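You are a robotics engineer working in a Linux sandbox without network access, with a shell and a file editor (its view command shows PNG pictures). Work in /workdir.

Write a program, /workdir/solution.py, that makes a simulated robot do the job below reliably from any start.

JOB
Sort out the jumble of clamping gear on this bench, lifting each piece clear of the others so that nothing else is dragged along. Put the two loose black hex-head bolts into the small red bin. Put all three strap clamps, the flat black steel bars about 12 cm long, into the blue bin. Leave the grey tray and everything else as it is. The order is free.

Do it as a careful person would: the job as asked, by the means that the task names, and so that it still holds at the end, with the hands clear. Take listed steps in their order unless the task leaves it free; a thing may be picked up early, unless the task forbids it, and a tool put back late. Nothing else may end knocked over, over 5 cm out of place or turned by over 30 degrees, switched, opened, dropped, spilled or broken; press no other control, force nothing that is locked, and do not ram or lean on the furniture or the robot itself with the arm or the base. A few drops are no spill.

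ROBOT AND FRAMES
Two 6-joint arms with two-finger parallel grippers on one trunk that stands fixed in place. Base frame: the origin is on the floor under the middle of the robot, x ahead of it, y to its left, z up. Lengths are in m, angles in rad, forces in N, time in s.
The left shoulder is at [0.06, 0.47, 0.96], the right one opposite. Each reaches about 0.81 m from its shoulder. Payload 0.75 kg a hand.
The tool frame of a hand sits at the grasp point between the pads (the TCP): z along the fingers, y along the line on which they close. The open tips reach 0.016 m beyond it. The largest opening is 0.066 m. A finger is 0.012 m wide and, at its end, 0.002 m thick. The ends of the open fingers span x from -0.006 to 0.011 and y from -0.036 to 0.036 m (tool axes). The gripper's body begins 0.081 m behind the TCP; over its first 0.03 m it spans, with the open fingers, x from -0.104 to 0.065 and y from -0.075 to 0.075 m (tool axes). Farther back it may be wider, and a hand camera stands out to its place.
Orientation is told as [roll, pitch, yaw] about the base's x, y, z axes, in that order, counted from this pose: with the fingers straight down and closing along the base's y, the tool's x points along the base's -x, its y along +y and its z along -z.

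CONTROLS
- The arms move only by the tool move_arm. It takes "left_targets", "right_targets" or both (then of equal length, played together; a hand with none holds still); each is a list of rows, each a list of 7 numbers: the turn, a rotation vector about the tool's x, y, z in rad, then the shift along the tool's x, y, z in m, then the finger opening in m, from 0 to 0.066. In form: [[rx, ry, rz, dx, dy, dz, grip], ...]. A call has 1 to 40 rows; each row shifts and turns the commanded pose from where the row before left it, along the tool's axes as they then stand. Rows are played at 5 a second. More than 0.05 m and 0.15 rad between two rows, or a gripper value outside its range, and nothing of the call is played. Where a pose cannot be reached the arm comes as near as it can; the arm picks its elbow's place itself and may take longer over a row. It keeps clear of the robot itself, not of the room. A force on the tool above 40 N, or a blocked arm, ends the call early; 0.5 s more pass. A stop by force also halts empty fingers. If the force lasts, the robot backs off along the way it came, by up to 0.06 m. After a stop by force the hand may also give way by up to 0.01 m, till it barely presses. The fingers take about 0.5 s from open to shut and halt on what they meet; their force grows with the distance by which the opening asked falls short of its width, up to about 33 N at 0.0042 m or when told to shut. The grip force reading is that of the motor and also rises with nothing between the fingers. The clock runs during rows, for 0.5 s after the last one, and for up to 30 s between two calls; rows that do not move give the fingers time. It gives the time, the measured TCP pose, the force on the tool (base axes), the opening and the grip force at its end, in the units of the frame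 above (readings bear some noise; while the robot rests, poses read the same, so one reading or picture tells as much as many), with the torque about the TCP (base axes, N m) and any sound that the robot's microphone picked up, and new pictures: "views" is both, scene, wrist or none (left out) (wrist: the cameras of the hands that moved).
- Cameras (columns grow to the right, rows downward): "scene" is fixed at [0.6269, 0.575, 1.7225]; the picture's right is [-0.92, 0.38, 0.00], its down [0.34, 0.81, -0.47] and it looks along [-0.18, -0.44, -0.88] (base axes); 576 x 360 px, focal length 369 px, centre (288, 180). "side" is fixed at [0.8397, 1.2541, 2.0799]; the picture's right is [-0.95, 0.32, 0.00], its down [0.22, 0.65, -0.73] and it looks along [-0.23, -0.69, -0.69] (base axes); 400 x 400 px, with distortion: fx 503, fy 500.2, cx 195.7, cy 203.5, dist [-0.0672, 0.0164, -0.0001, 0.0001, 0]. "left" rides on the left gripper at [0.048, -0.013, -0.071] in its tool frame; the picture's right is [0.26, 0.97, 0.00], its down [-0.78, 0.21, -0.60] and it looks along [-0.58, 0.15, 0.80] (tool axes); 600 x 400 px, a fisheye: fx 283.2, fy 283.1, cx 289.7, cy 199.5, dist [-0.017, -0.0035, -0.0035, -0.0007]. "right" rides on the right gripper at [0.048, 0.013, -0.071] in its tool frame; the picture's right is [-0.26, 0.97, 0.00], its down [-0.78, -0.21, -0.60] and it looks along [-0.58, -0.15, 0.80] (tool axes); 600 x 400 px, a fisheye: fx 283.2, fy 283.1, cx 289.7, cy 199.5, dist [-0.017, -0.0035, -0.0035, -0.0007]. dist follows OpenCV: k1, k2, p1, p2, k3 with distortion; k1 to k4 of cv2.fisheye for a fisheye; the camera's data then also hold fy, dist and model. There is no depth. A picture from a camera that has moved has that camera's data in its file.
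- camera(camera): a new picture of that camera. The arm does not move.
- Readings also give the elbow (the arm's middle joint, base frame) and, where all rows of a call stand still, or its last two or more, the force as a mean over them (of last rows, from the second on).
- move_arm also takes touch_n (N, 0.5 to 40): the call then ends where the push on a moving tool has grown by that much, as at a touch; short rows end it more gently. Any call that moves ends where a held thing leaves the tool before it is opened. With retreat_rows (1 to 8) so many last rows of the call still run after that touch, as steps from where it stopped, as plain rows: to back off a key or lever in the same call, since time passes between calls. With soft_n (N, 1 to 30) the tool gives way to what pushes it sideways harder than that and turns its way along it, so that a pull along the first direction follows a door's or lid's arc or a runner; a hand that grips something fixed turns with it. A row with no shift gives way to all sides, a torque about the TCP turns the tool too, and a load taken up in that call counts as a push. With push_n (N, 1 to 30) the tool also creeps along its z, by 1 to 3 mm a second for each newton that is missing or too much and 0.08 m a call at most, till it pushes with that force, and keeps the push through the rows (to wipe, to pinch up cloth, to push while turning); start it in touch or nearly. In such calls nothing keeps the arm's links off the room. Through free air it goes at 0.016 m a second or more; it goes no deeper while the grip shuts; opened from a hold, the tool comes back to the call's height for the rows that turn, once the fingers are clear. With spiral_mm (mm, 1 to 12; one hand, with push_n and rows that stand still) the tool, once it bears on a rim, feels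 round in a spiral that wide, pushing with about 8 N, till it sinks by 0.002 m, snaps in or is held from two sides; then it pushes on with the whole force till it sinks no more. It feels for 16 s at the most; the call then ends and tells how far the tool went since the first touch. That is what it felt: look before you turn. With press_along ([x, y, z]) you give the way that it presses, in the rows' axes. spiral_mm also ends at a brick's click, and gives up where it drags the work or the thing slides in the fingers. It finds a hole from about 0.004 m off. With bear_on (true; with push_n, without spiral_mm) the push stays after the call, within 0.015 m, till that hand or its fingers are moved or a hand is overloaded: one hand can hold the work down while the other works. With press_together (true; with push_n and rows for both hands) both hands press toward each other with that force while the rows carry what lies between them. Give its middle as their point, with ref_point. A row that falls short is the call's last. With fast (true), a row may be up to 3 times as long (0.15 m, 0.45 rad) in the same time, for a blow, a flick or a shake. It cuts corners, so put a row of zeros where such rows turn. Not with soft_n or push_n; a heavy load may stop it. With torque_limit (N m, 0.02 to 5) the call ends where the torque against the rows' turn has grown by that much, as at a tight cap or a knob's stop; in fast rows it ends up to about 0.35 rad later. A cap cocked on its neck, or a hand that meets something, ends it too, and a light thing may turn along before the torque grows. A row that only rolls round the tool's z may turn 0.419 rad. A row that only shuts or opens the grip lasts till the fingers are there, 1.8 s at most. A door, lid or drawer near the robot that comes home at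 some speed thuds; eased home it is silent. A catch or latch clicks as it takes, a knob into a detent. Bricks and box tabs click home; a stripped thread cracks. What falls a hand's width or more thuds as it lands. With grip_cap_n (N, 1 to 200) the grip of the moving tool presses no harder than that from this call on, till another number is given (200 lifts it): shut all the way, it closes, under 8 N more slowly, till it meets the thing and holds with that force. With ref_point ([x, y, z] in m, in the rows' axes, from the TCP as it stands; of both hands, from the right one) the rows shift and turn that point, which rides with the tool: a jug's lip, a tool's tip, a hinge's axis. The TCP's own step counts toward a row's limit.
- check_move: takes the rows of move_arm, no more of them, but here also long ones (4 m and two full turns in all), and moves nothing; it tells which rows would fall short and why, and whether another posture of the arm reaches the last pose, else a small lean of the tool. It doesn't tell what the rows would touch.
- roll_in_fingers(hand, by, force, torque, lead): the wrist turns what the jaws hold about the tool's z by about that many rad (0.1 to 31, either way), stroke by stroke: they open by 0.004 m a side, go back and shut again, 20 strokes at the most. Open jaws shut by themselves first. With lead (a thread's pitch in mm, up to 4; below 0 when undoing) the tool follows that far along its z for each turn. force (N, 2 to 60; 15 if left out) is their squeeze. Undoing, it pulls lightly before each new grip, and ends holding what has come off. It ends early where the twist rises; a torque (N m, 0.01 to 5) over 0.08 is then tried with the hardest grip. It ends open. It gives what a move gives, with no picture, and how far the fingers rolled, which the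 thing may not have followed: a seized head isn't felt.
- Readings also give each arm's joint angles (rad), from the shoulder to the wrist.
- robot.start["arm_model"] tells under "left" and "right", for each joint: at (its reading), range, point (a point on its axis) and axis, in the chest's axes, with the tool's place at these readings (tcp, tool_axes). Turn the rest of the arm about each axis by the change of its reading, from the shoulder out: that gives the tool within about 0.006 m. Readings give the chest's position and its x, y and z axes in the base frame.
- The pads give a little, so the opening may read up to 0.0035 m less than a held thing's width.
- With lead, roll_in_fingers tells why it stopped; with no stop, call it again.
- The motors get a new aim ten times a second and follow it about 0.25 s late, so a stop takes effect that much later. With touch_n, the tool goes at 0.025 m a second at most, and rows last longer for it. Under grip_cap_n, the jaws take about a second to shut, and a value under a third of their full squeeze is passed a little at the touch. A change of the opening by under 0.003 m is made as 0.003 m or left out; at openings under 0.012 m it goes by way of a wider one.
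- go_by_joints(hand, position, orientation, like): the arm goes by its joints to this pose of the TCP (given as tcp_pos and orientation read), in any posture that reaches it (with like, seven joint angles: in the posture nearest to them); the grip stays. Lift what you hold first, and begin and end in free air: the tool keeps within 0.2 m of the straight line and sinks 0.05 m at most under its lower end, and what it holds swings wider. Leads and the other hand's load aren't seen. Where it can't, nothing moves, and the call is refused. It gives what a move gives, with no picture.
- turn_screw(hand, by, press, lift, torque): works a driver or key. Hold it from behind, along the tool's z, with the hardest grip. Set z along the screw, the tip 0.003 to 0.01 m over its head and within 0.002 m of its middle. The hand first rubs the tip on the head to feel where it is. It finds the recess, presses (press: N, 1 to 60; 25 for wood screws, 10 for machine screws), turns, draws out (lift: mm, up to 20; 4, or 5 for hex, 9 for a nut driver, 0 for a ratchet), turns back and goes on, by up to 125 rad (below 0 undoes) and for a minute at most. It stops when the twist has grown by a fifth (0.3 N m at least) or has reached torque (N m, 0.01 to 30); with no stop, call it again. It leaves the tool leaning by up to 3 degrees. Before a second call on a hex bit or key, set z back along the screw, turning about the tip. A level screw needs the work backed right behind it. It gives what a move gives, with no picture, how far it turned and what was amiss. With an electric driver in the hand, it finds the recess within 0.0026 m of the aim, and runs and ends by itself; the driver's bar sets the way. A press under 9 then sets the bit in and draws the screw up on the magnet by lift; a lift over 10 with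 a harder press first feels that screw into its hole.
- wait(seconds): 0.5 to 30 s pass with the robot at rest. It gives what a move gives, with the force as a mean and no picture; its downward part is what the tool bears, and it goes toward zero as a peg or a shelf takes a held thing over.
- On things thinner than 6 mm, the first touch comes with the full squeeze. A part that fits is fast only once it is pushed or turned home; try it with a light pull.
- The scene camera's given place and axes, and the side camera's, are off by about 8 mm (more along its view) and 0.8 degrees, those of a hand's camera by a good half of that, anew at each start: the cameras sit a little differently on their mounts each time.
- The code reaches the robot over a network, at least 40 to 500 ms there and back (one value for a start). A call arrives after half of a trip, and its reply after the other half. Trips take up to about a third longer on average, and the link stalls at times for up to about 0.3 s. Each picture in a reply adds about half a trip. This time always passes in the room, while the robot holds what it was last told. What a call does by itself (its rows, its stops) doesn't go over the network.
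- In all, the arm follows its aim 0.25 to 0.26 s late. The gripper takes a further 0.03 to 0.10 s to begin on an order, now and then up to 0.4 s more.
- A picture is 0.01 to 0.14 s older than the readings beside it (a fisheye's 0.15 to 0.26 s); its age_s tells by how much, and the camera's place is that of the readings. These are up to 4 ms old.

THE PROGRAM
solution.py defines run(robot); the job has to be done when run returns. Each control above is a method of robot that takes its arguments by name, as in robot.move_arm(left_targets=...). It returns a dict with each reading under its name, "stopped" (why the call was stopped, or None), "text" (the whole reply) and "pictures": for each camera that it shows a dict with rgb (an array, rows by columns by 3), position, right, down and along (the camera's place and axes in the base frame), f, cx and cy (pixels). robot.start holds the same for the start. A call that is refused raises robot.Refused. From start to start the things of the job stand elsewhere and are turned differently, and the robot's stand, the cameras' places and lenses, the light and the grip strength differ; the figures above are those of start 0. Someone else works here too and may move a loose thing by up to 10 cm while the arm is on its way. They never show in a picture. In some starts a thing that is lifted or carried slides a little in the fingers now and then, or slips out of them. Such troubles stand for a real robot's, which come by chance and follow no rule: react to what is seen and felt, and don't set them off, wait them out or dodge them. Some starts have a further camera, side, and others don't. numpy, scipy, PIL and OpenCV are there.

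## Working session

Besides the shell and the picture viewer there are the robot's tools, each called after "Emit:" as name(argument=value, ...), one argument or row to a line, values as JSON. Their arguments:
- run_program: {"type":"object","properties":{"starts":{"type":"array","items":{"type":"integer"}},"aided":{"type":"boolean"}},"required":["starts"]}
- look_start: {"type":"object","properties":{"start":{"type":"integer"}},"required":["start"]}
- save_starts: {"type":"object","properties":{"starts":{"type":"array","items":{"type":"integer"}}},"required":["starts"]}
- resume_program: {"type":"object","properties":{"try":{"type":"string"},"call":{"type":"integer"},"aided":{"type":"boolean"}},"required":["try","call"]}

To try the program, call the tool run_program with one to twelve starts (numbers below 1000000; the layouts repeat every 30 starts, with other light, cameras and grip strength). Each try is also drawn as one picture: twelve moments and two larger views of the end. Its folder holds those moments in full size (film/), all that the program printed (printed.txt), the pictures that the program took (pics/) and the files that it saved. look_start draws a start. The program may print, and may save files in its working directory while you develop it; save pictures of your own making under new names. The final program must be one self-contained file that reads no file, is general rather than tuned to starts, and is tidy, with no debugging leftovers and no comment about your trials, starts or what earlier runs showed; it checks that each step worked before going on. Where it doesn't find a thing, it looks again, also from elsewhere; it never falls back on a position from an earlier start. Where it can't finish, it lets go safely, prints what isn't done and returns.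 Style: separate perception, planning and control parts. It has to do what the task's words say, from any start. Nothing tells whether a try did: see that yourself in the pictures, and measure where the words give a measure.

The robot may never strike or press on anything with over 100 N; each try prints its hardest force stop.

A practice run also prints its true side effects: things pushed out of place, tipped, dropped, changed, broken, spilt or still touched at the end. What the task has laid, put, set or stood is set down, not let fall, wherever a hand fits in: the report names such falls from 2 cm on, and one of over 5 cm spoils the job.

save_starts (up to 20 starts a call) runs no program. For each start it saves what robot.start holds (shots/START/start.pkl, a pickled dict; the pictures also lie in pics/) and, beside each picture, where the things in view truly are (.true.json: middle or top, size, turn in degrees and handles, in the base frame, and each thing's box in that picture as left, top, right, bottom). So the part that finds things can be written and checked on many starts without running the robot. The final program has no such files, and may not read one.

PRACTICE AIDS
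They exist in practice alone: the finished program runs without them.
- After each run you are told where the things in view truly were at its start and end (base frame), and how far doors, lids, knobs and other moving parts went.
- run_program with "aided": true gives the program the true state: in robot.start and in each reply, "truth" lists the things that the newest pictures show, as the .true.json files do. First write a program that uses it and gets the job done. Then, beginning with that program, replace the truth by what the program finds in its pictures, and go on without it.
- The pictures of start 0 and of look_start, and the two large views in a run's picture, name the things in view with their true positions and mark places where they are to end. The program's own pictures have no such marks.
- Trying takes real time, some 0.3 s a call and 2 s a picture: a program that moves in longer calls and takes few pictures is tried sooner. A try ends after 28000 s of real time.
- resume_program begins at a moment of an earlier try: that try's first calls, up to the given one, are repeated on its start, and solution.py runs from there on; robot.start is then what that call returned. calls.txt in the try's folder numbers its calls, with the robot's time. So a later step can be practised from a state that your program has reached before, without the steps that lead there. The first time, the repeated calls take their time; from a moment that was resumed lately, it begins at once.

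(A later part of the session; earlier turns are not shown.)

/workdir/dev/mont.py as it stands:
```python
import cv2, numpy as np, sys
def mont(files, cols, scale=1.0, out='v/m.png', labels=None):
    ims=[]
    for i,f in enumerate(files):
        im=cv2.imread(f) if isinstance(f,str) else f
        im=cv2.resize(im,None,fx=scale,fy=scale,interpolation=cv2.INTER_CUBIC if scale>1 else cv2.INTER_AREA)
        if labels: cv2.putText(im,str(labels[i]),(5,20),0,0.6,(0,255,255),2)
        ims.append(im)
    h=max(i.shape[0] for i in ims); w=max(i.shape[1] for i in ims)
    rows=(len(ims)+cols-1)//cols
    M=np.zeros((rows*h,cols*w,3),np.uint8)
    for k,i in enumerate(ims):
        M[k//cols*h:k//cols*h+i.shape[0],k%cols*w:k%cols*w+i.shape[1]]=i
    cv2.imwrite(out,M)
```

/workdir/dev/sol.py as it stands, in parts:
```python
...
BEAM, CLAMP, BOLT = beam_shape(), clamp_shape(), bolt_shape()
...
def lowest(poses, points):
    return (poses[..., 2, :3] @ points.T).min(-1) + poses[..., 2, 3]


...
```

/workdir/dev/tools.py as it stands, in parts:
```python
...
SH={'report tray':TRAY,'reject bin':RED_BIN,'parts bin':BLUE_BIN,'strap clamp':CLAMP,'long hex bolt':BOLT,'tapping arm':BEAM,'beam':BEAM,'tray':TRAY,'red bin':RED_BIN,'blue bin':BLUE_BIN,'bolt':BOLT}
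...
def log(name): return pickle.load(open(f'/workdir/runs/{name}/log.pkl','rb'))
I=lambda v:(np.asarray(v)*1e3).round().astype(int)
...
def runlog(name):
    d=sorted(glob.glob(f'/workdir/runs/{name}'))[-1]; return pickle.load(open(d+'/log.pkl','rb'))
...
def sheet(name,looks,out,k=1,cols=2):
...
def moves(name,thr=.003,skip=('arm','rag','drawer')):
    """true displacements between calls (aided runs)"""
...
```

Emit:
run_program(
  starts=[5,15,17,28,29,18],
  aided=true,
)

```text
start 5: the program ran to its end; ended at 207 s after 52 calls; force stops 0; side effects: none; picture: runs/015_start5/film.png
truly, at the start (base frame, m): long hex bolt middle [0.275, -0.035, 0.791], turned -120.0 degrees; reject bin middle [0.348, -0.196, 0.806], turned 114.0 degrees; long hex bolt middle [0.338, -0.03, 0.791], turned -70.0 degrees; strap clamp middle [0.324, 0.147, 0.799], turned 180.0 degrees; parts bin middle [0.598, 0.275, 0.812], turned -86.0 degrees; strap clamp middle [0.275, 0.074, 0.799], turned -90.0 degrees; strap clamp middle [0.338, 0.074, 0.799], turned -90.0 degrees; first bench rear tapping arm housing middle [0.52, -0.52, 1.095], turned to 0.0 degrees (shut -110.0, open 110.0); first bench front tapping arm housing middle [0.557, 0.195, 1.095], turned to 0.0 degrees (shut -110.0, open 110.0); first bench rear tapping arm gas spring rod middle [0.279, -0.655, 1.285], turned to -0.0 degrees (shut -80.0, open 80.0); first bench front tapping arm gas spring rod middle [0.354, 0.034, 1.283], turned to -0.0 degrees (shut -80.0, open 80.0); empty tap holder middle [0.295, 0.44, 0.813], turned 180.0 degrees; first bench front tapping arm power switch middle [0.633, 0.33, 1.19], turned to 0.0 degrees (shut 0.0, open 90.0); first bench rear tapping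 arm power switch middle [0.618, -0.399, 1.19], turned to 0.0 degrees (shut 0.0, open 90.0); report tray middle [0.305, 0.04, 0.793], turned -90.0 degrees; first bench front tapping arm lower bar middle [0.193, 0.05, 1.335], turned to -0.0 degrees (shut 9.0, open -56.0)
truly, at the end (base frame, m): long hex bolt middle [0.336, -0.215, 0.791], turned 114.0 degrees; reject bin middle [0.348, -0.196, 0.806], turned 114.0 degrees; long hex bolt middle [0.374, -0.199, 0.792], turned -55.0 degrees; strap clamp middle [0.324, 0.147, 0.799], turned 180.0 degrees; parts bin middle [0.598, 0.275, 0.812], turned -86.0 degrees; strap clamp middle [0.275, 0.074, 0.799], turned -90.0 degrees; strap clamp middle [0.338, 0.074, 0.799], turned -90.0 degrees; setting block middle [0.525, -0.29, 0.802], turned -132.0 degrees; shop rag middle [0.517, -0.159, 0.789], its own corners [[0.556, -0.09, 0.787], [0.47, -0.142, 0.777], [0.545, -0.23, 0.777], [0.461, -0.147, 0.777]], 40% lying open; first bench rear tapping arm housing middle [0.52, -0.52, 1.095], turned to 0.0 degrees (shut -110.0, open 110.0); adjustable wrench middle [0.637, -0.127, 0.784], turned -140.0 degrees; first bench rear tapping arm power switch middle [0.618, -0.399, 1.19], turned to 0.0 degrees (shut 0.0, open 90.0); first bench front tapping arm power switch middle [0.633, 0.33, 1.19], turned to 0.0 degrees (shut 0.0, open 90.0); first bench front tapping arm elbow middle [0.409, -0.055, 1.24], turned to -0.0 degrees (shut -64.0, open 236.0); first bench front tapping arm housing middle [0.557, 0.195, 1.095], turned to 0.0 degrees (shut -110.0, open 110.0); shop rag middle [0.517, 0.049, 0.787], its own corners [[0.565, 0.082, 0.777], [0.485, 0.039, 0.777], [0.42, 0.01, 0.777], [0.592, 0.0, 0.777]], 49% lying open
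truly, parts that move: first bench rear tapping arm housing turns from -110 (shut) to 110 (open) degrees: 0 at the start, 0 to 0 on the way, 0 at the end; first bench front tapping arm housing turns from -110 (shut) to 110 (open) degrees: 0 at the start, 0 to 0 on the way, 0 at the end; first bench rear tapping arm gas spring rod turns from -80 (shut) to 80 (open) degrees: -0 at the start, -0 to -0 on the way, -0 at the end; first bench front tapping arm gas spring rod turns from -80 (shut) to 80 (open) degrees: -0 at the start, -0 to -0 on the way, -0 at the end; first bench front tapping arm power switch turns from 0 (shut) to 90 (open) degrees: 0 at the start, 0 to 0 on the way, 0 at the end; first bench rear tapping arm power switch turns from 0 (shut) to 90 (open) degrees: 0 at the start, 0 to 0 on the way, 0 at the end; first bench front tapping arm lower bar turns from 9 (shut) to -56 (open) degrees: -0 at the start, -0 to -0 on the way, -0 at the end; first bench front tapping arm elbow turns from -64 (shut) to 236 (open) degrees: -0 at the start, -0 to -0 on the way, -0 at the end
Not done: a strap clamp is not seen in the blue bin.
Not done: a strap clamp is not seen in the blue bin.
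Not done: a strap clamp is not seen in the blue bin.

start 15: the program ran to its end; ended at 352 s after 134 calls; force stops 0; side effects: none; picture: runs/015_start15/film.png
truly, at the start (base frame, m): long hex bolt middle [0.375, -0.035, 0.791], turned -120.0 degrees; reject bin middle [0.349, -0.314, 0.806], turned -33.0 degrees; long hex bolt middle [0.438, -0.03, 0.791], turned -70.0 degrees; strap clamp middle [0.424, 0.147, 0.799], turned 180.0 degrees; parts bin middle [0.633, 0.245, 0.812], turned 118.0 degrees; strap clamp middle [0.375, 0.074, 0.799], turned -90.0 degrees; strap clamp middle [0.438, 0.074, 0.799], turned -90.0 degrees; first bench front tapping arm elbow middle [0.509, -0.055, 1.24], turned to -0.0 degrees (shut -64.0, open 236.0); first bench front tapping arm lower bar middle [0.293, 0.05, 1.335], turned to -0.0 degrees (shut 9.0, open -56.0); first bench front tapping arm gas spring rod middle [0.454, 0.034, 1.283], turned to -0.0 degrees (shut -80.0, open 80.0); report tray middle [0.405, 0.04, 0.793], turned -90.0 degrees; first bench front tapping arm gas spring middle [0.363, 0.079, 1.385], slid to -0.0 (shut -0.12, open 0.12); first bench front tapping arm housing middle [0.657, 0.195, 1.095], turned to 0.0 degrees (shut -110.0, open 110.0); first bench front tapping arm upper bar middle [0.297, 0.049, 1.431], turned to -0.0 degrees (shut -61.0, open 14.0); empty tap holder middle [0.395, 0.44, 0.813], turned 180.0 degrees; empty tap holder middle [-0.01, 0.199, 1.273], turned 180.0 degrees
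truly, at the end (base frame, m): long hex bolt middle [0.372, -0.298, 0.791], turned -34.0 degrees; reject bin middle [0.348, -0.314, 0.806], turned -33.0 degrees; long hex bolt middle [0.345, -0.339, 0.792], turned -42.0 degrees; strap clamp middle [0.587, 0.209, 0.799], turned -41.0 degrees; parts bin middle [0.631, 0.244, 0.812], turned 118.0 degrees; strap clamp middle [0.658, 0.245, 0.799], turned -42.0 degrees; strap clamp middle [0.619, 0.225, 0.799], turned -51.0 degrees; empty tap holder middle [0.395, 0.44, 0.813], turned 180.0 degrees; setting block middle [0.625, -0.29, 0.802], turned -132.0 degrees; first bench rear tapping arm housing middle [0.62, -0.52, 1.095], turned to 0.0 degrees (shut -110.0, open 110.0); shop rag middle [0.617, -0.159, 0.789], its own corners [[0.656, -0.09, 0.787], [0.57, -0.143, 0.777], [0.645, -0.231, 0.777], [0.561, -0.148, 0.777]], 40% lying open; first bench front tapping arm housing middle [0.657, 0.195, 1.095], turned to 0.0 degrees (shut -110.0, open 110.0); first bench front tapping arm power switch middle [0.734, 0.33, 1.19], turned to 0.0 degrees (shut 0.0, open 90.0); first bench left drawer middle [0.45, 0.266, 0.602], slid to 0.0 (shut 0.0, open 0.38); first bench rear tapping arm power switch middle [0.717, -0.4, 1.19], turned to 0.0 degrees (shut 0.0, open 90.0); first bench right drawer middle [0.45, -0.166, 0.602], slid to 0.0 (shut 0.0, open 0.38)
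truly, parts that move: first bench front tapping arm elbow turns from -64 (shut) to 236 (open) degrees: -0 at the start, -0 to -0 on the way, -0 at the end; first bench front tapping arm lower bar turns from 9 (shut) to -56 (open) degrees: -0 at the start, -0 to -0 on the way, -0 at the end; first bench front tapping arm gas spring rod turns from -80 (shut) to 80 (open) degrees: -0 at the start, -0 to -0 on the way, -0 at the end; first bench front tapping arm gas spring slides from -120 (shut) to 120 (open) mm: -0 at the start, -0 to -0 on the way, -0 at the end; first bench front tapping arm housing turns from -110 (shut) to 110 (open) degrees: 0 at the start, 0 to 0 on the way, 0 at the end; first bench front tapping arm upper bar turns from -61 (shut) to 14 (open) degrees: -0 at the start, -0 to -0 on the way, -0 at the end; first bench rear tapping arm housing turns from -110 (shut) to 110 (open) degrees: 0 at the start, 0 to 0 on the way, 0 at the end; first bench rear tapping arm power switch turns from 0 (shut) to 90 (open) degrees: 0 at the start, 0 to 0 on the way, 0 at the end

start 17: the program ran to its end; ended at 465 s after 122 calls; force stops 0; side effects: bin first was pushed out of place; strap was dropped, not set down; strap clamp was let fall 7 cm into its place; picture: runs/015_start17/film.png
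truly, at the start (base frame, m): long hex bolt middle [0.375, -0.085, 0.791], turned -120.0 degrees; reject bin middle [0.423, -0.387, 0.806], turned -99.0 degrees; long hex bolt middle [0.438, -0.08, 0.791], turned -70.0 degrees; strap clamp middle [0.424, 0.097, 0.799], turned 180.0 degrees; parts bin middle [0.69, 0.198, 0.812], turned 47.0 degrees; strap clamp middle [0.375, 0.024, 0.799], turned -90.0 degrees; strap clamp middle [0.438, 0.024, 0.799], turned -90.0 degrees; first bench front tapping arm lower bar middle [0.293, 0.0, 1.335], turned to -0.0 degrees (shut 9.0, open -56.0); first bench front tapping arm gas spring rod middle [0.454, -0.016, 1.283], turned to -0.0 degrees (shut -80.0, open 80.0); first bench front tapping arm elbow middle [0.509, -0.105, 1.24], turned to -0.0 degrees (shut -64.0, open 236.0); first bench front tapping arm gas spring middle [0.363, 0.029, 1.385], slid to -0.0 (shut -0.12, open 0.12); first bench front tapping arm housing middle [0.657, 0.145, 1.095], turned to 0.0 degrees (shut -110.0, open 110.0); report tray middle [0.405, -0.01, 0.793], turned -90.0 degrees; first bench front tapping arm upper bar middle [0.297, -0.001, 1.431], turned to -0.0 degrees (shut -61.0, open 14.0); empty tap holder middle [-0.01, 0.149, 1.273], turned 180.0 degrees; empty tap holder middle [0.395, 0.39, 0.813], turned 180.0 degrees
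truly, at the end (base frame, m): long hex bolt middle [0.446, -0.377, 0.792], turned 82.0 degrees; reject bin middle [0.423, -0.387, 0.806], turned -99.0 degrees; long hex bolt middle [0.405, -0.368, 0.792], turned 92.0 degrees; strap clamp middle [0.427, 0.073, 0.799], turned 180.0 degrees; parts bin middle [0.729, 0.238, 0.812], turned 48.0 degrees; strap clamp middle [0.62, 0.162, 0.786], turned -10.0 degrees; strap clamp middle [0.688, 0.242, 0.799], turned -41.0 degrees; setting block middle [0.625, -0.34, 0.802], turned -132.0 degrees; first bench rear tapping arm housing middle [0.62, -0.57, 1.095], turned to 0.0 degrees (shut -110.0, open 110.0); shop rag middle [0.617, -0.209, 0.789], its own corners [[0.656, -0.14, 0.787], [0.57, -0.193, 0.777], [0.645, -0.281, 0.777], [0.561, -0.198, 0.777]], 40% lying open; first bench front tapping arm housing middle [0.657, 0.145, 1.095], turned to 0.0 degrees (shut -110.0, open 110.0); first bench rear tapping arm power switch middle [0.717, -0.45, 1.19], turned to 0.0 degrees (shut 0.0, open 90.0); adjustable wrench middle [0.737, -0.177, 0.784], turned -140.0 degrees; first bench front tapping arm power switch middle [0.733, 0.28, 1.19], turned to 0.0 degrees (shut 0.0, open 90.0); first bench right drawer middle [0.45, -0.216, 0.602], slid to 0.0 (shut 0.0, open 0.38); first bench left drawer middle [0.45, 0.216, 0.602], slid to 0.0 (shut 0.0, open 0.38)
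truly, parts that move: first bench front tapping arm lower bar turns from 9 (shut) to -56 (open) degrees: -0 at the start, -0 to -0 on the way, -0 at the end; first bench front tapping arm gas spring rod turns from -80 (shut) to 80 (open) degrees: -0 at the start, -0 to -0 on the way, -0 at the end; first bench front tapping arm elbow turns from -64 (shut) to 236 (open) degrees: -0 at the start, -0 to -0 on the way, -0 at the end; first bench front tapping arm gas spring slides from -120 (shut) to 120 (open) mm: -0 at the start, -0 to -0 on the way, -0 at the end; first bench front tapping arm housing turns from -110 (shut) to 110 (open) degrees: 0 at the start, 0 to 0 on the way, 0 at the end; first bench front tapping arm upper bar turns from -61 (shut) to 14 (open) degrees: -0 at the start, -0 to -0 on the way, -0 at the end; first bench rear tapping arm housing turns from -110 (shut) to 110 (open) degrees: 0 at the start, 0 to 0 on the way, 0 at the end; first bench rear tapping arm power switch turns from 0 (shut) to 90 (open) degrees: 0 at the start, 0 to 0 on the way, 0 at the end
Setback: the blue bin is not where it was seen before
Setback: stopped in row 4 (left hand): the held thing left the tool; the commanded pose is now the measured one
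Not done: a strap clamp is not seen in the blue bin.
Not done: a strap clamp is not seen in the blue bin.

start 28: the program ran to its end; ended at 350 s after 139 calls; force stops 0; side effects: none; picture: runs/015_start28/film.png
truly, at the start (base frame, m): long hex bolt middle [0.375, -0.085, 0.791], turned -120.0 degrees; reject bin middle [0.388, -0.269, 0.806], turned 25.0 degrees; long hex bolt middle [0.438, -0.08, 0.791], turned -70.0 degrees; strap clamp middle [0.424, 0.097, 0.799], turned 180.0 degrees; parts bin middle [0.633, 0.182, 0.812], turned 123.0 degrees; strap clamp middle [0.375, 0.024, 0.799], turned -90.0 degrees; strap clamp middle [0.438, 0.024, 0.799], turned -90.0 degrees; first bench front tapping arm lower bar middle [0.293, 0.0, 1.335], turned to -0.0 degrees (shut 9.0, open -56.0); first bench front tapping arm gas spring rod middle [0.454, -0.016, 1.283], turned to -0.0 degrees (shut -80.0, open 80.0); first bench front tapping arm elbow middle [0.509, -0.105, 1.24], turned to -0.0 degrees (shut -64.0, open 236.0); empty tap holder middle [0.395, 0.39, 0.813], turned 180.0 degrees; first bench front tapping arm housing middle [0.657, 0.145, 1.095], turned to 0.0 degrees (shut -110.0, open 110.0); first bench front tapping arm gas spring middle [0.363, 0.029, 1.385], slid to -0.0 (shut -0.12, open 0.12); report tray middle [0.405, -0.01, 0.793], turned -90.0 degrees; first bench front tapping arm upper bar middle [0.297, -0.001, 1.431], turned to -0.0 degrees (shut -61.0, open 14.0); shop rag middle [0.617, -0.001, 0.787], its own corners [[0.665, 0.032, 0.777], [0.585, -0.011, 0.777], [0.52, -0.04, 0.777], [0.692, -0.05, 0.777]], 49% lying open
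truly, at the end (base frame, m): long hex bolt middle [0.465, -0.285, 0.792], turned -145.0 degrees; reject bin middle [0.46, -0.313, 0.806], turned 24.0 degrees; long hex bolt middle [0.484, -0.33, 0.792], turned 5.0 degrees; strap clamp middle [0.591, 0.142, 0.799], turned -36.0 degrees; parts bin middle [0.631, 0.181, 0.812], turned 123.0 degrees; strap clamp middle [0.657, 0.186, 0.799], turned -37.0 degrees; strap clamp middle [0.623, 0.165, 0.799], turned -38.0 degrees; empty tap holder middle [0.395, 0.39, 0.813], turned 180.0 degrees; setting block middle [0.625, -0.34, 0.802], turned -132.0 degrees; shop rag middle [0.617, -0.209, 0.789], its own corners [[0.656, -0.14, 0.787], [0.57, -0.193, 0.777], [0.645, -0.281, 0.777], [0.561, -0.198, 0.777]], 40% lying open; first bench rear tapping arm housing middle [0.62, -0.57, 1.095], turned to 0.0 degrees (shut -110.0, open 110.0); first bench front tapping arm housing middle [0.657, 0.145, 1.095], turned to 0.0 degrees (shut -110.0, open 110.0); adjustable wrench middle [0.737, -0.177, 0.784], turned -140.0 degrees; first bench right drawer middle [0.45, -0.216, 0.602], slid to 0.0 (shut 0.0, open 0.38); first bench rear tapping arm power switch middle [0.717, -0.45, 1.19], turned to 0.0 degrees (shut 0.0, open 90.0); report tray middle [0.403, -0.007, 0.793], turned -91.0 degrees
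truly, parts that move: first bench front tapping arm lower bar turns from 9 (shut) to -56 (open) degrees: -0 at the start, -0 to -0 on the way, -0 at the end; first bench front tapping arm gas spring rod turns from -80 (shut) to 80 (open) degrees: -0 at the start, -0 to -0 on the way, -0 at the end; first bench front tapping arm elbow turns from -64 (shut) to 236 (open) degrees: -0 at the start, -0 to -0 on the way, -0 at the end; first bench front tapping arm housing turns from -110 (shut) to 110 (open) degrees: 0 at the start, 0 to 0 on the way, 0 at the end; first bench front tapping arm gas spring slides from -120 (shut) to 120 (open) mm: -0 at the start, -0 to -0 on the way, -0 at the end; first bench front tapping arm upper bar turns from -61 (shut) to 14 (open) degrees: -0 at the start, -0 to -0 on the way, -0 at the end; first bench rear tapping arm housing turns from -110 (shut) to 110 (open) degrees: 0 at the start, 0 to 0 on the way, 0 at the end; first bench right drawer slides from 0 (shut) to 380 (open) mm: 0 at the start, 0 to 0 on the way, 0 at the end

start 29: the program ran to its end; ended at 317 s after 130 calls; force stops 0; side effects: none; picture: runs/015_start29/film.png
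truly, at the start (base frame, m): long hex bolt middle [0.425, -0.135, 0.791], turned -120.0 degrees; reject bin middle [0.457, -0.431, 0.806], turned -157.0 degrees; long hex bolt middle [0.488, -0.13, 0.791], turned -70.0 degrees; strap clamp middle [0.474, 0.047, 0.799], turned 180.0 degrees; parts bin middle [0.655, 0.144, 0.812], turned 11.0 degrees; strap clamp middle [0.425, -0.026, 0.799], turned -90.0 degrees; strap clamp middle [0.488, -0.026, 0.799], turned -90.0 degrees; first bench front tapping arm lower bar middle [0.343, -0.05, 1.335], turned to -0.0 degrees (shut 9.0, open -56.0); empty tap holder middle [0.04, 0.098, 1.273], turned 180.0 degrees; first bench front tapping arm gas spring rod middle [0.504, -0.066, 1.283], turned to -0.0 degrees (shut -80.0, open 80.0); first bench front tapping arm chuck middle [0.04, 0.098, 1.31], turned to -0.0 degrees (shut 0.0, open 360.0); first bench front tapping arm elbow middle [0.559, -0.155, 1.24], turned to -0.0 degrees (shut -64.0, open 236.0); first bench front tapping arm gas spring middle [0.413, -0.021, 1.385], slid to -0.0 (shut -0.12, open 0.12); first bench front tapping arm upper bar middle [0.346, -0.051, 1.431], turned to -0.0 degrees (shut -61.0, open 14.0); report tray middle [0.455, -0.06, 0.793], turned -90.0 degrees; empty tap holder middle [0.445, 0.34, 0.813], turned 180.0 degrees
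truly, at the end (base frame, m): long hex bolt middle [0.461, -0.403, 0.792], turned -149.0 degrees; reject bin middle [0.457, -0.427, 0.806], turned -158.0 degrees; long hex bolt middle [0.48, -0.445, 0.792], turned 23.0 degrees; strap clamp middle [0.678, 0.076, 0.799], turned 173.0 degrees; parts bin middle [0.655, 0.144, 0.812], turned 11.0 degrees; strap clamp middle [0.694, 0.181, 0.799], turned -69.0 degrees; strap clamp middle [0.624, 0.172, 0.799], turned -80.0 degrees; empty tap holder middle [0.445, 0.34, 0.813], turned 180.0 degrees; setting block middle [0.675, -0.39, 0.802], turned -132.0 degrees; shop rag middle [0.667, -0.259, 0.789], its own corners [[0.706, -0.19, 0.787], [0.62, -0.243, 0.777], [0.695, -0.331, 0.777], [0.611, -0.248, 0.777]], 40% lying open; first bench rear tapping arm housing middle [0.67, -0.62, 1.095], turned to 0.0 degrees (shut -110.0, open 110.0); first bench right drawer middle [0.5, -0.266, 0.602], slid to 0.0 (shut 0.0, open 0.38); report tray middle [0.46, -0.062, 0.793], turned -89.0 degrees; adjustable wrench middle [0.787, -0.227, 0.784], turned -140.0 degrees; first bench rear tapping arm power switch middle [0.767, -0.5, 1.19], turned to 0.0 degrees (shut 0.0, open 90.0); first bench front tapping arm elbow middle [0.559, -0.155, 1.24], turned to -0.0 degrees (shut -64.0, open 236.0)
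truly, parts that move: first bench front tapping arm lower bar turns from 9 (shut) to -56 (open) degrees: -0 at the start, -0 to -0 on the way, -0 at the end; first bench front tapping arm gas spring rod turns from -80 (shut) to 80 (open) degrees: -0 at the start, -0 to -0 on the way, -0 at the end; first bench front tapping arm chuck turns from 0 (shut) to 360 (open) degrees: -0 at the start, -0 to -0 on the way, -0 at the end; first bench front tapping arm elbow turns from -64 (shut) to 236 (open) degrees: -0 at the start, -0 to -0 on the way, -0 at the end; first bench front tapping arm gas spring slides from -120 (shut) to 120 (open) mm: -0 at the start, -0 to -0 on the way, -0 at the end; first bench front tapping arm upper bar turns from -61 (shut) to 14 (open) degrees: -0 at the start, -0 to -0 on the way, -0 at the end; first bench rear tapping arm housing turns from -110 (shut) to 110 (open) degrees: 0 at the start, 0 to 0 on the way, 0 at the end; first bench right drawer slides from 0 (shut) to 380 (open) mm: 0 at the start, 0 to 0 on the way, 0 at the end

start 18: the program ran to its end; ended at 307 s after 135 calls; force stops 1, the hardest at 40 N; side effects: none; picture: runs/015_start18/film.png
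truly, at the start (base frame, m): long hex bolt middle [0.475, -0.135, 0.791], turned -120.0 degrees; reject bin middle [0.506, -0.372, 0.806], turned 137.0 degrees; long hex bolt middle [0.538, -0.13, 0.791], turned -70.0 degrees; strap clamp middle [0.524, 0.047, 0.799], turned 180.0 degrees; parts bin middle [0.704, 0.229, 0.812], turned 138.0 degrees; strap clamp middle [0.475, -0.026, 0.799], turned -90.0 degrees; strap clamp middle [0.538, -0.026, 0.799], turned -90.0 degrees; empty tap holder middle [0.09, 0.099, 1.273], turned -180.0 degrees; first bench front tapping arm chuck middle [0.09, 0.099, 1.31], turned to -0.0 degrees (shut 0.0, open 360.0); first bench front tapping arm lower bar middle [0.393, -0.05, 1.335], turned to -0.0 degrees (shut 9.0, open -56.0); report tray middle [0.505, -0.06, 0.793], turned -90.0 degrees; first bench front tapping arm gas spring rod middle [0.554, -0.066, 1.283], turned to -0.0 degrees (shut -80.0, open 80.0); first bench front tapping arm elbow middle [0.609, -0.155, 1.24], turned to -0.0 degrees (shut -64.0, open 236.0); first bench front tapping arm gas spring middle [0.463, -0.021, 1.385], slid to -0.0 (shut -0.12, open 0.12); first bench front tapping arm upper bar middle [0.397, -0.051, 1.431], turned to -0.0 degrees (shut -61.0, open 14.0); empty tap holder middle [0.495, 0.34, 0.813], turned 180.0 degrees
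truly, at the end (base frame, m): long hex bolt middle [0.532, -0.361, 0.791], turned -43.0 degrees; reject bin middle [0.506, -0.372, 0.806], turned 137.0 degrees; long hex bolt middle [0.5, -0.396, 0.792], turned -51.0 degrees; strap clamp middle [0.7, 0.205, 0.799], turned 137.0 degrees; parts bin middle [0.704, 0.229, 0.812], turned 138.0 degrees; strap clamp middle [0.67, 0.176, 0.799], turned -52.0 degrees; strap clamp middle [0.725, 0.237, 0.799], turned -52.0 degrees; empty tap holder middle [0.495, 0.34, 0.813], turned 180.0 degrees; setting block middle [0.725, -0.39, 0.802], turned -132.0 degrees; shop rag middle [0.717, -0.259, 0.789], its own corners [[0.756, -0.19, 0.787], [0.67, -0.242, 0.777], [0.745, -0.33, 0.777], [0.661, -0.247, 0.777]], 40% lying open; first bench rear tapping arm housing middle [0.72, -0.62, 1.095], turned to 0.0 degrees (shut -110.0, open 110.0); first bench right drawer middle [0.55, -0.266, 0.602], slid to 0.0 (shut 0.0, open 0.38); report tray middle [0.506, -0.059, 0.793], turned -90.0 degrees; first bench front tapping arm elbow middle [0.609, -0.155, 1.24], turned to -0.0 degrees (shut -64.0, open 236.0); first bench left drawer middle [0.55, 0.166, 0.602], slid to 0.0 (shut 0.0, open 0.38); adjustable wrench middle [0.837, -0.227, 0.784], turned -140.0 degrees
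truly, parts that move: first bench front tapping arm chuck turns from 0 (shut) to 360 (open) degrees: -0 at the start, -0 to -0 on the way, -0 at the end; first bench front tapping arm lower bar turns from 9 (shut) to -56 (open) degrees: -0 at the start, -0 to -0 on the way, -0 at the end; first bench front tapping arm gas spring rod turns from -80 (shut) to 80 (open) degrees: -0 at the start, -0 to -0 on the way, -0 at the end; first bench front tapping arm elbow turns from -64 (shut) to 236 (open) degrees: -0 at the start, -0 to -0 on the way, -0 at the end; first bench front tapping arm gas spring slides from -120 (shut) to 120 (open) mm: -0 at the start, -0 to -0 on the way, -0 at the end; first bench front tapping arm upper bar turns from -61 (shut) to 14 (open) degrees: -0 at the start, -0 to -0 on the way, -0 at the end; first bench rear tapping arm housing turns from -110 (shut) to 110 (open) degrees: 0 at the start, 0 to 0 on the way, 0 at the end; first bench right drawer slides from 0 (shut) to 380 (open) mm: 0 at the start, 0 to 0 on the way, 0 at the end
Setback: stopped in row 4 (left hand): the force on the tool passed its limit at 40 N (the readings are from after the stop); the commanded pose is now the measured one
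```

```bash
cd /workdir; grep -v '^    [lr] c' runs/015_start17/out.txt | grep -v '^      cand 2' | cut -c1-170 | head -90; cd dev; python3 -c "
from tools import *
for s in (17,28,29): print(s); moves('015_start%d'%s)"
```

```text
FIXTURES ['[ 488 -146  776] -119', '[403 -13 776] 89', '[687 193 776] 136', '[ 419 -389  776] 171'] 14s
FACE [404 -22 776]
  look 0 c3 [360  26 919] [ -2  -2   1 -23  36  58] tray:0.90 2.3s
FACE [404 -22 776]
  look 1 c5 [428  25 919] [ -1  -2   1 -24  33  53] tray:0.87 2.6s
PLACE s2 [436  19 797] 90
PLACE b4 [376 -82 790] -120
PLACE s1 [373  20 796] 89
PLACE b3 [433 -76 790] -70
PLACE s0 [420  93 796] 0
TAKE s2 [436  18 797] 90 cost 1.2 [44 21  0] lean [ 0.43 -0.  ]
  look 2 c8 [436  41 875] [  0  -1   2 -28  43  59] tray:0.89 s0:0.69 s1:0.80 s2:0.73 b4:0.91 1.9s
  look 3 c10 [436  40 848] [  0  -1   1 -28  43  61] tray:0.91 s0:0.64 s1:0.88 s2:0.66 b4:0.89 1.7s
LOSE s2
DELIVER blue bin
  look 4 c14 [435  37 853] [  0  -1   1 -28  42  61] tray:0.89 s1:0.89 2.3s
      carry 8.5 to [647 197 797] 136
  look 5 c16 [550 127 898] [ -1  -2   1 -33  29  57] tray:0.81 2.6s
      carry 8.2 to [647 198 797] 136
  look 6 c18 [632 213 886] [  0  -2   1 -42  22  54] tray:0.74 blue:0.81 2.3s
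      carry 5.7 to [647 198 797] 136
PLACE s2 [650 195 796] 136
  look 7 c28 [631 212 893] [  0  -3   1 -44  22  50] tray:0.70 blue:0.89 s2:0.78 2.2s
TAKE s1 [373  20 797] 89 cost 0.5 [44 21  0] lean [ 0.52 -0.  ]
  look 8 c30 [375  27 878] [  0  -2   2 -23  33  57] tray:0.89 s0:0.62 s1:0.76 b3:0.88 b4:0.87 2.6s
  look 9 c32 [373  26 848] [  1  -1   2 -22  35  57] tray:0.90 s1:0.78 b4:0.84 1.9s
LOSE s1
DELIVER blue bin
  look 10 c36 [373  18 859] [  0  -2   2 -21  36  56] tray:0.90 2.0s
      carry 7.3 to [682 233 797] 136
  look 11 c38 [567 118 891] [  0  -3   1 -37  33  55] tray:0.82 blue:0.81 s2:0.86 2.5s
      carry 7.1 to [682 233 797] 136
      cand 1 
LOSE blue
  look 12 c40 [640 195 888] [  0  -3   1 -47  27  58] tray:0.73 2.4s
SETBACK the blue bin is not where it was seen before
FIXTURES ['[ 490 -146  776] -119', '[403 -13 776] 89', '[725 233 776] 136', '[ 420 -388  776] 171'] 3s
DELIVER blue bin
  look 13 c45 [639 194 889] [  0  -4   2 -46  20  61] tray:0.72 blue:0.80 s2:0.81 9.7s
      carry 8.0 to [720 273 805] 146
  STOP 46 stopped in row 4 (left hand): the held thing left the tool; the commanded pose is now the measured one [-0.3   0.98  0.85 -0.23  0.7  -2.65] dq [  72    0    9 
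SETBACK stopped in row 4 (left hand): the held thing left the tool; the commanded pose is now the measured one
FACE [728 232 776]
  look 14 c50 [592 257 942] [ -2  -1   0 -50  18  55] blue:0.88 2.1s
FACE [728 232 776]
  look 15 c52 [623 372 902] [  0   0   2 -51  20  59] blue:0.80 1.7s
FACE [728 232 776]
  look 16 c54 [616 451 968] [  0  -2   3 -49  18  56] blue:0.82 2.2s
      cand 3 
FACE [728 232 776]
  look 17 c56 [525 391 957] [ -1  -1   3 -43  19  59] blue:0.84 1.8s
      cand 4 
FACE [688 240 776]
  look 18 c58 [561 300 937] [ -3  -2   2 -46  16  64] blue:0.78 2.1s
FACE [688 240 776]
  look 19 c60 [551 215 937] [ -2  -1  -1 -50  18  62] tapp:0.75 blue:0.81 2.0s
      cand 5 0.61 [619 162 788] 168 z[ 0. -1. -0.]; 0.47 [615 161 788] -10 z[-0. -1.  0.]; 0.46 [615 162 788] -13 z[-0.  1.  0.]; 0.44 [615 164 788] -21 z[-0.  1.  0.]
PLACE s1 [619 162 788] 168 z[ 0. -1. -0.]
TAKE s0 [420  95 796] 0 cost 5.0 [32  7 17] lean [0.42 0.12]
  look 20 c62 [402  98 874] [ -1   0  -1 -40  21  58] tray:0.88 s0:0.72 2.5s
  look 21 c64 [401  95 851] [ -1   1  -1 -40  24  59] tray:0.88 s0:0.74 b3:0.86 1.9s
LOSE s0
PLACE s0 [424  70 796] 0
TAKE b4 [376 -82 790] -120 cost 2.1 [27 14  0] lean [ 0.24 -0.2 ]
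  look 22 c79 [376 -72 886] [ -3   3  -1  13 -49  63] tray:0.91 s0:0.77 b3:0.76 b4:0.80 2.1s
  look 23 c81 [382 -81 837] [ -3   4  -1  12 -47  64] tray:0.89 b3:0.72 b4:0.77 2.8s
LOSE b4
DELIVER red bin
  look 24 c85 [378 -78 845] [ -3   4  -1  12 -47  64] tray:0.89 2.5s
      carry 3.5 to [ 443 -387  791] 81
  look 25 c88 [ 328 -286  903] [ -1   2  -3 -12 -46  54] red :0.72 2.3s
      carry 3.0 to [ 443 -387  791] 81
  look 26 c90 [ 436 -393  877] [ -4  -3  -3 -37 -40  56] red :0.90 2.1s
      carry 1.6 to [ 443 -387  791] 81
PLACE b4 [ 444 -383  790] 81
  look 27 c98 [ 443 -391  880] [ -4  -2  -2 -39 -44  55] red :0.88 b4:0.75 1.8s
TAKE b3 [434 -77 790] -69 cost 2.1 [27 14  0] lean [ 0.24 -0.2 ]
  look 28 c101 [441 -66 895] [ -4   5   2   2 -48  66] tray:0.76 s0:0.79 b3:0.80 1.9s
  look 29 c103 [438 -74 836] [ -4   6   2   2 -46  68] tray:0.83 s0:0.70 b3:0.84 2.0s
LOSE b3
DELIVER red bin
  look 30 c107 [436 -77 844] [ -4   6   2   2 -45  69] tray:0.82 2.5s
      carry 3.9 to [ 401 -380  791] 91
  look 31 c110 [ 420 -300  908] [ -2   2   0 -22 -51  60] tray:0.72 red :0.90 b4:0.79 2.2s
      carry 1.8 to [ 401 -380  791] 91
  look 32 c112 [ 397 -381  878] [ -4  -2  -2 -31 -37  57] red :0.93 b4:0.76 2.1s
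      carry 0.6 to [ 401 -380  791] 91
PLACE b3 [ 404 -375  790] 91
  look 33 c121 [ 401 -382  880] [ -4  -2  -2 -33 -40  56] red :0.92 b3:0.74 b4:0.81 2.2s
END 1088s real 256s cpu
17
 c39 move parts bin [37 40  0]
28
 c90 move reject bin [ 73 -46   0]
 c122 move report tray [-2  3  0]
29
 c113 move report tray [ 5 -2  0]
 c126 move reject bin [0 4 0]
```

View /workdir/runs/015_start17/film.png

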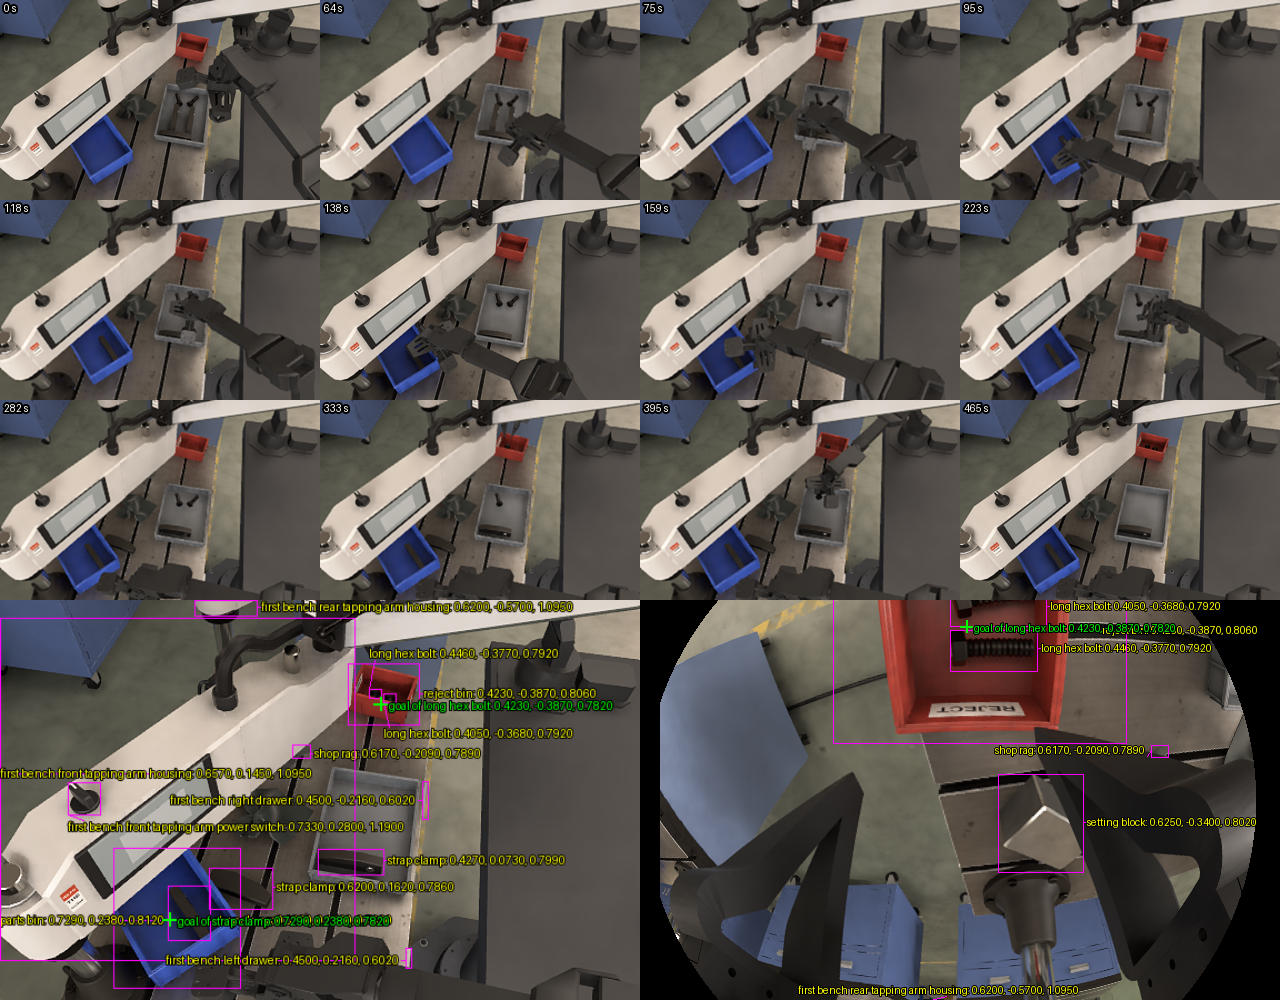

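```bash
cd /workdir && grep -E '^    l c(1[1-9]|2[0-3]|3[3-9]|4[0-6]) ' runs/015_start17/out.txt | cut -c1-160; cd dev; python3 -c "
from tools import *
n='015_start17'; L,C=runlog(n)
for i in (4,5,6,10,11,12,13):
    e=L[i]; r=C[e['call']][2]; p=e['pose']@e['load'][1]; print(i,I(p[:3,3]),p[2,:3],I(lowest(p,CLAMP.corners)),[(I(t['centre']),I(t['size']),{k:v for k,v in t.items() if k not in ('name','centre','size','box','boxes')}) for t in r['truth'] if 'strap' in t['name'] and t['centre'][2]>.81])
sheet(n,[10,11,12,13],'a.png')
"
```

```text
    l c11 t75 q [-754  950 1134] e [-1  0  1  0 -1 -4] mm [ 0  0 -1] F 8 w 0.044
    l c13 t79 q [-761  959  933] e [-2  8  1  7 -2 -1] mm [-1  1 -5] F 26 w 0.0197
    l c15 t84 q [-541  960  776] e [ 0  1 -2  1  8 -4] mm [-1  1  0] F 15 w 0.0197
    l c17 t87 q [-372  978  813] e [  1   2   9  -3 -11  -7] mm [ 0  1 -4] F 9 w 0.0197
    l c19 t90 q [-376 1016  845] e [  0   1   3 -10  -8   9] mm [ 0 -2 -1] F 5 w 0.0197
    l c20 t93 q [-376 1079  874] e [  0   2  -2 -15  -5  15] mm [ 0 -2  0] F 4 w 0.0197
    l c21 t94 q [-377 1083  876] e [-1  0 -2 -8 -3  5] mm [ 1 -2  1] F 4 w 0.0197
    l c22 t95 q [-377 1085  877] e [-1 -5 -3 -7 -4  4] mm [ 2 -2  4] F 6 w 0.0197
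    l c23 t97 q [-377 1085  878] e [ -1 -12  -3  -7   2   4] mm [ 2 -2  8] F 25 w 0.0197
    l c33 t124 q [-828  837 1398] e [ 1  0 -1 -3 -1  5] mm [1 0 1] F 8 w 0.0438
    l c35 t128 q [-841  841 1156] e [-1  4 -7  8  5  3] mm [ 0  0 -1] F 15 w 0.0197
    l c37 t133 q [-524  921  915] e [ 2 -1 10 -6 -8  6] mm [-1  1 -2] F 21 w 0.0197
    l c39 t136 q [-378  974  848] e [ -8   8  -7 -15   8  -5] mm [-3 -7 -2] F 23 w 0.0197
4 [433  16 839] [0.085 0.089 0.992] 816 [(array([435,  21, 842]), array([124,  20,  40]), {'yaw': -90.0, 'tilt': 7, 'foot_top_z': [0.816, 0.868]})]
5 [558 108 884] [0.096 0.057 0.994] 860 [(array([559, 114, 887]), array([124,  20,  40]), {'yaw': -64.0, 'tilt': 6, 'foot_top_z': [0.861, 0.913]})]
6 [648 198 874] [-0.012  0.008  1.   ] 855 [(array([648, 205, 876]), array([124,  20,  40]), {'yaw': -43.0, 'tilt': 1, 'foot_top_z': [0.855, 0.897]})]
10 [372  13 845] [0.122 0.118 0.985] 820 [(array([372,  22, 834]), array([124,  20,  40]), {'yaw': -91.0, 'tilt': 8, 'foot_top_z': [0.807, 0.862]})]
11 [570 113 878] [0.042 0.036 0.998] 858 [(array([568, 121, 863]), array([124,  20,  40]), {'yaw': -59.0, 'tilt': 3, 'foot_top_z': [0.841, 0.886]})]
12 [645 189 875] [-0.011  0.023  1.   ] 857 [(array([643, 196, 860]), array([124,  20,  40]), {'yaw': -43.0, 'tilt': 6, 'foot_top_z': [0.834, 0.886]})]
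13 [644 188 876] [-0.014  0.017  1.   ] 857 [(array([644, 196, 859]), array([124,  20,  40]), {'yaw': -43.0, 'tilt': 6, 'foot_top_z': [0.833, 0.885]})]
```

View /workdir/v/a.png

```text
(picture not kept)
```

```bash
cd /workdir; cd dev; cat > t10.py <<'E'
from tools import *
import os
D=[]
for d in sorted(glob.glob('/workdir/runs/01[2-9]*')+glob.glob('/workdir/runs/0[2-9]*')):
    n=os.path.basename(d)
    if not os.path.exists(d+'/log.pkl'): continue
    L,C=runlog(n)
    for i,e in enumerate(L):
        r=C[e['call']][2]
        if e['load'] and r.get('truth'):
            p=e['pose']@e['load0']; key='strap' if 'strap' in e['load'][0] else 'bolt'
            c=[t for t in r['truth'] if key in t['name']]
            if not c: continue
            t=min(c,key=lambda t:np.linalg.norm(t['centre']-p[:3,3]))
            tr=[x for x in r['truth'] if 'tray' in x['name']]; T=dict(e['things'])
            sh=(T['tray'][:3,3]-tr[0]['centre'])*(1,1,0) if tr and 'tray' in T else None
            D.append(dict(name=n,i=i,pic=r['pictures'][e['side']],pose=e['pose'],mount=e['mount'],width=e['width'],kind=e['load'][0],load=e['load0'],truth=t,shift=sh))
pickle.dump(D,open('loads.pkl','wb'))
print(len(D)); last=None
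for d in D:
    p=d['pose']@d['load']; t=d['truth']
    if d['name']!=last: print('\n',d['name'],end=': '); last=d['name']
    print(d['kind'][0]+'%d'%(1e3*(t.get('foot_top_z',[np.nan])[0]-lowest(p,SH[d['kind']].corners))) if 'foot_top_z' in t else d['kind'][0]+'c%d'%(1e3*(t['centre'][2]-p[2,3])),end=' ')
E
python3 t10.py; du -sh /workdir/runs; df -h /workdir | tail -1
```

```text
212

 012_start11: s0 s-5 s-5 s0 s-4 s-4 s0 s2 s-4 b0 b0 b-1 
 012_start22: s3 s3 s-2 s0 s0 s-1 s-2 s-1 b0 b-1 b0 
 012_start3: s1 s-4 s-5 s-5 s1 s-2 s-3 s-2 s0 s0 s3 b0 b-4 b0 
 012_start8: s2 s0 s0 s4 s1 s1 s-13 s-1 s1 s0 s0 s4 s-4 s4 s2 s5 b1 b-1 b-1 b-7 b-9 b-4 b-9 b-8 b-8 b-7 b-6 b-8 b-8 
 013_start0: s1 
 013_start11: s1 
 013_start22: s2 
 013_start3: s1 
 014_start0: s1 s1 s0 s0 s0 s0 s2 s-8 s1 b0 b0 b0 b0 b-5 b-3 
 014_start11: s1 s0 s0 s0 s0 s0 s0 s0 s-1 b0 b0 b-3 b0 b-5 b-3 
 014_start22: s2 s0 s0 s-3 s-4 s-4 s2 s1 s-3 b0 b-2 b-4 b0 b-2 b-7 
 014_start3: s0 s0 s0 s0 s0 s0 s0 s-16 s-14 b1 b-3 b-6 b0 b-4 b-3 
 015_start15: s1 s2 s1 s0 s0 s0 s1 s0 s1 b0 b-4 b-4 b0 b-2 b-5 
 015_start17: s0 s1 s0 s-12 s-16 s-22 s-23 b0 b-6 b-9 b0 b-5 b-4 
 015_start18: s2 s0 s2 s0 s1 s0 s3 s2 s2 s1 b0 b-1 b-3 b1 b0 b-2 
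 015_start28: s1 s2 s0 s1 s1 s0 s1 s0 s0 b1 b0 b-2 b-1 b-1 b-1 b-3 b-2 
 015_start29: s1 s2 s-1 s0 s1 s1 s-5 s-5 s-4 b0 b-1 b-2 b0 b-1 b0 
 015_start5: b0 b-3 b-4 b0 b-1 b-2 1022M	/workdir/runs
/dev/vda        252G  2.9G   79G   4% /
```

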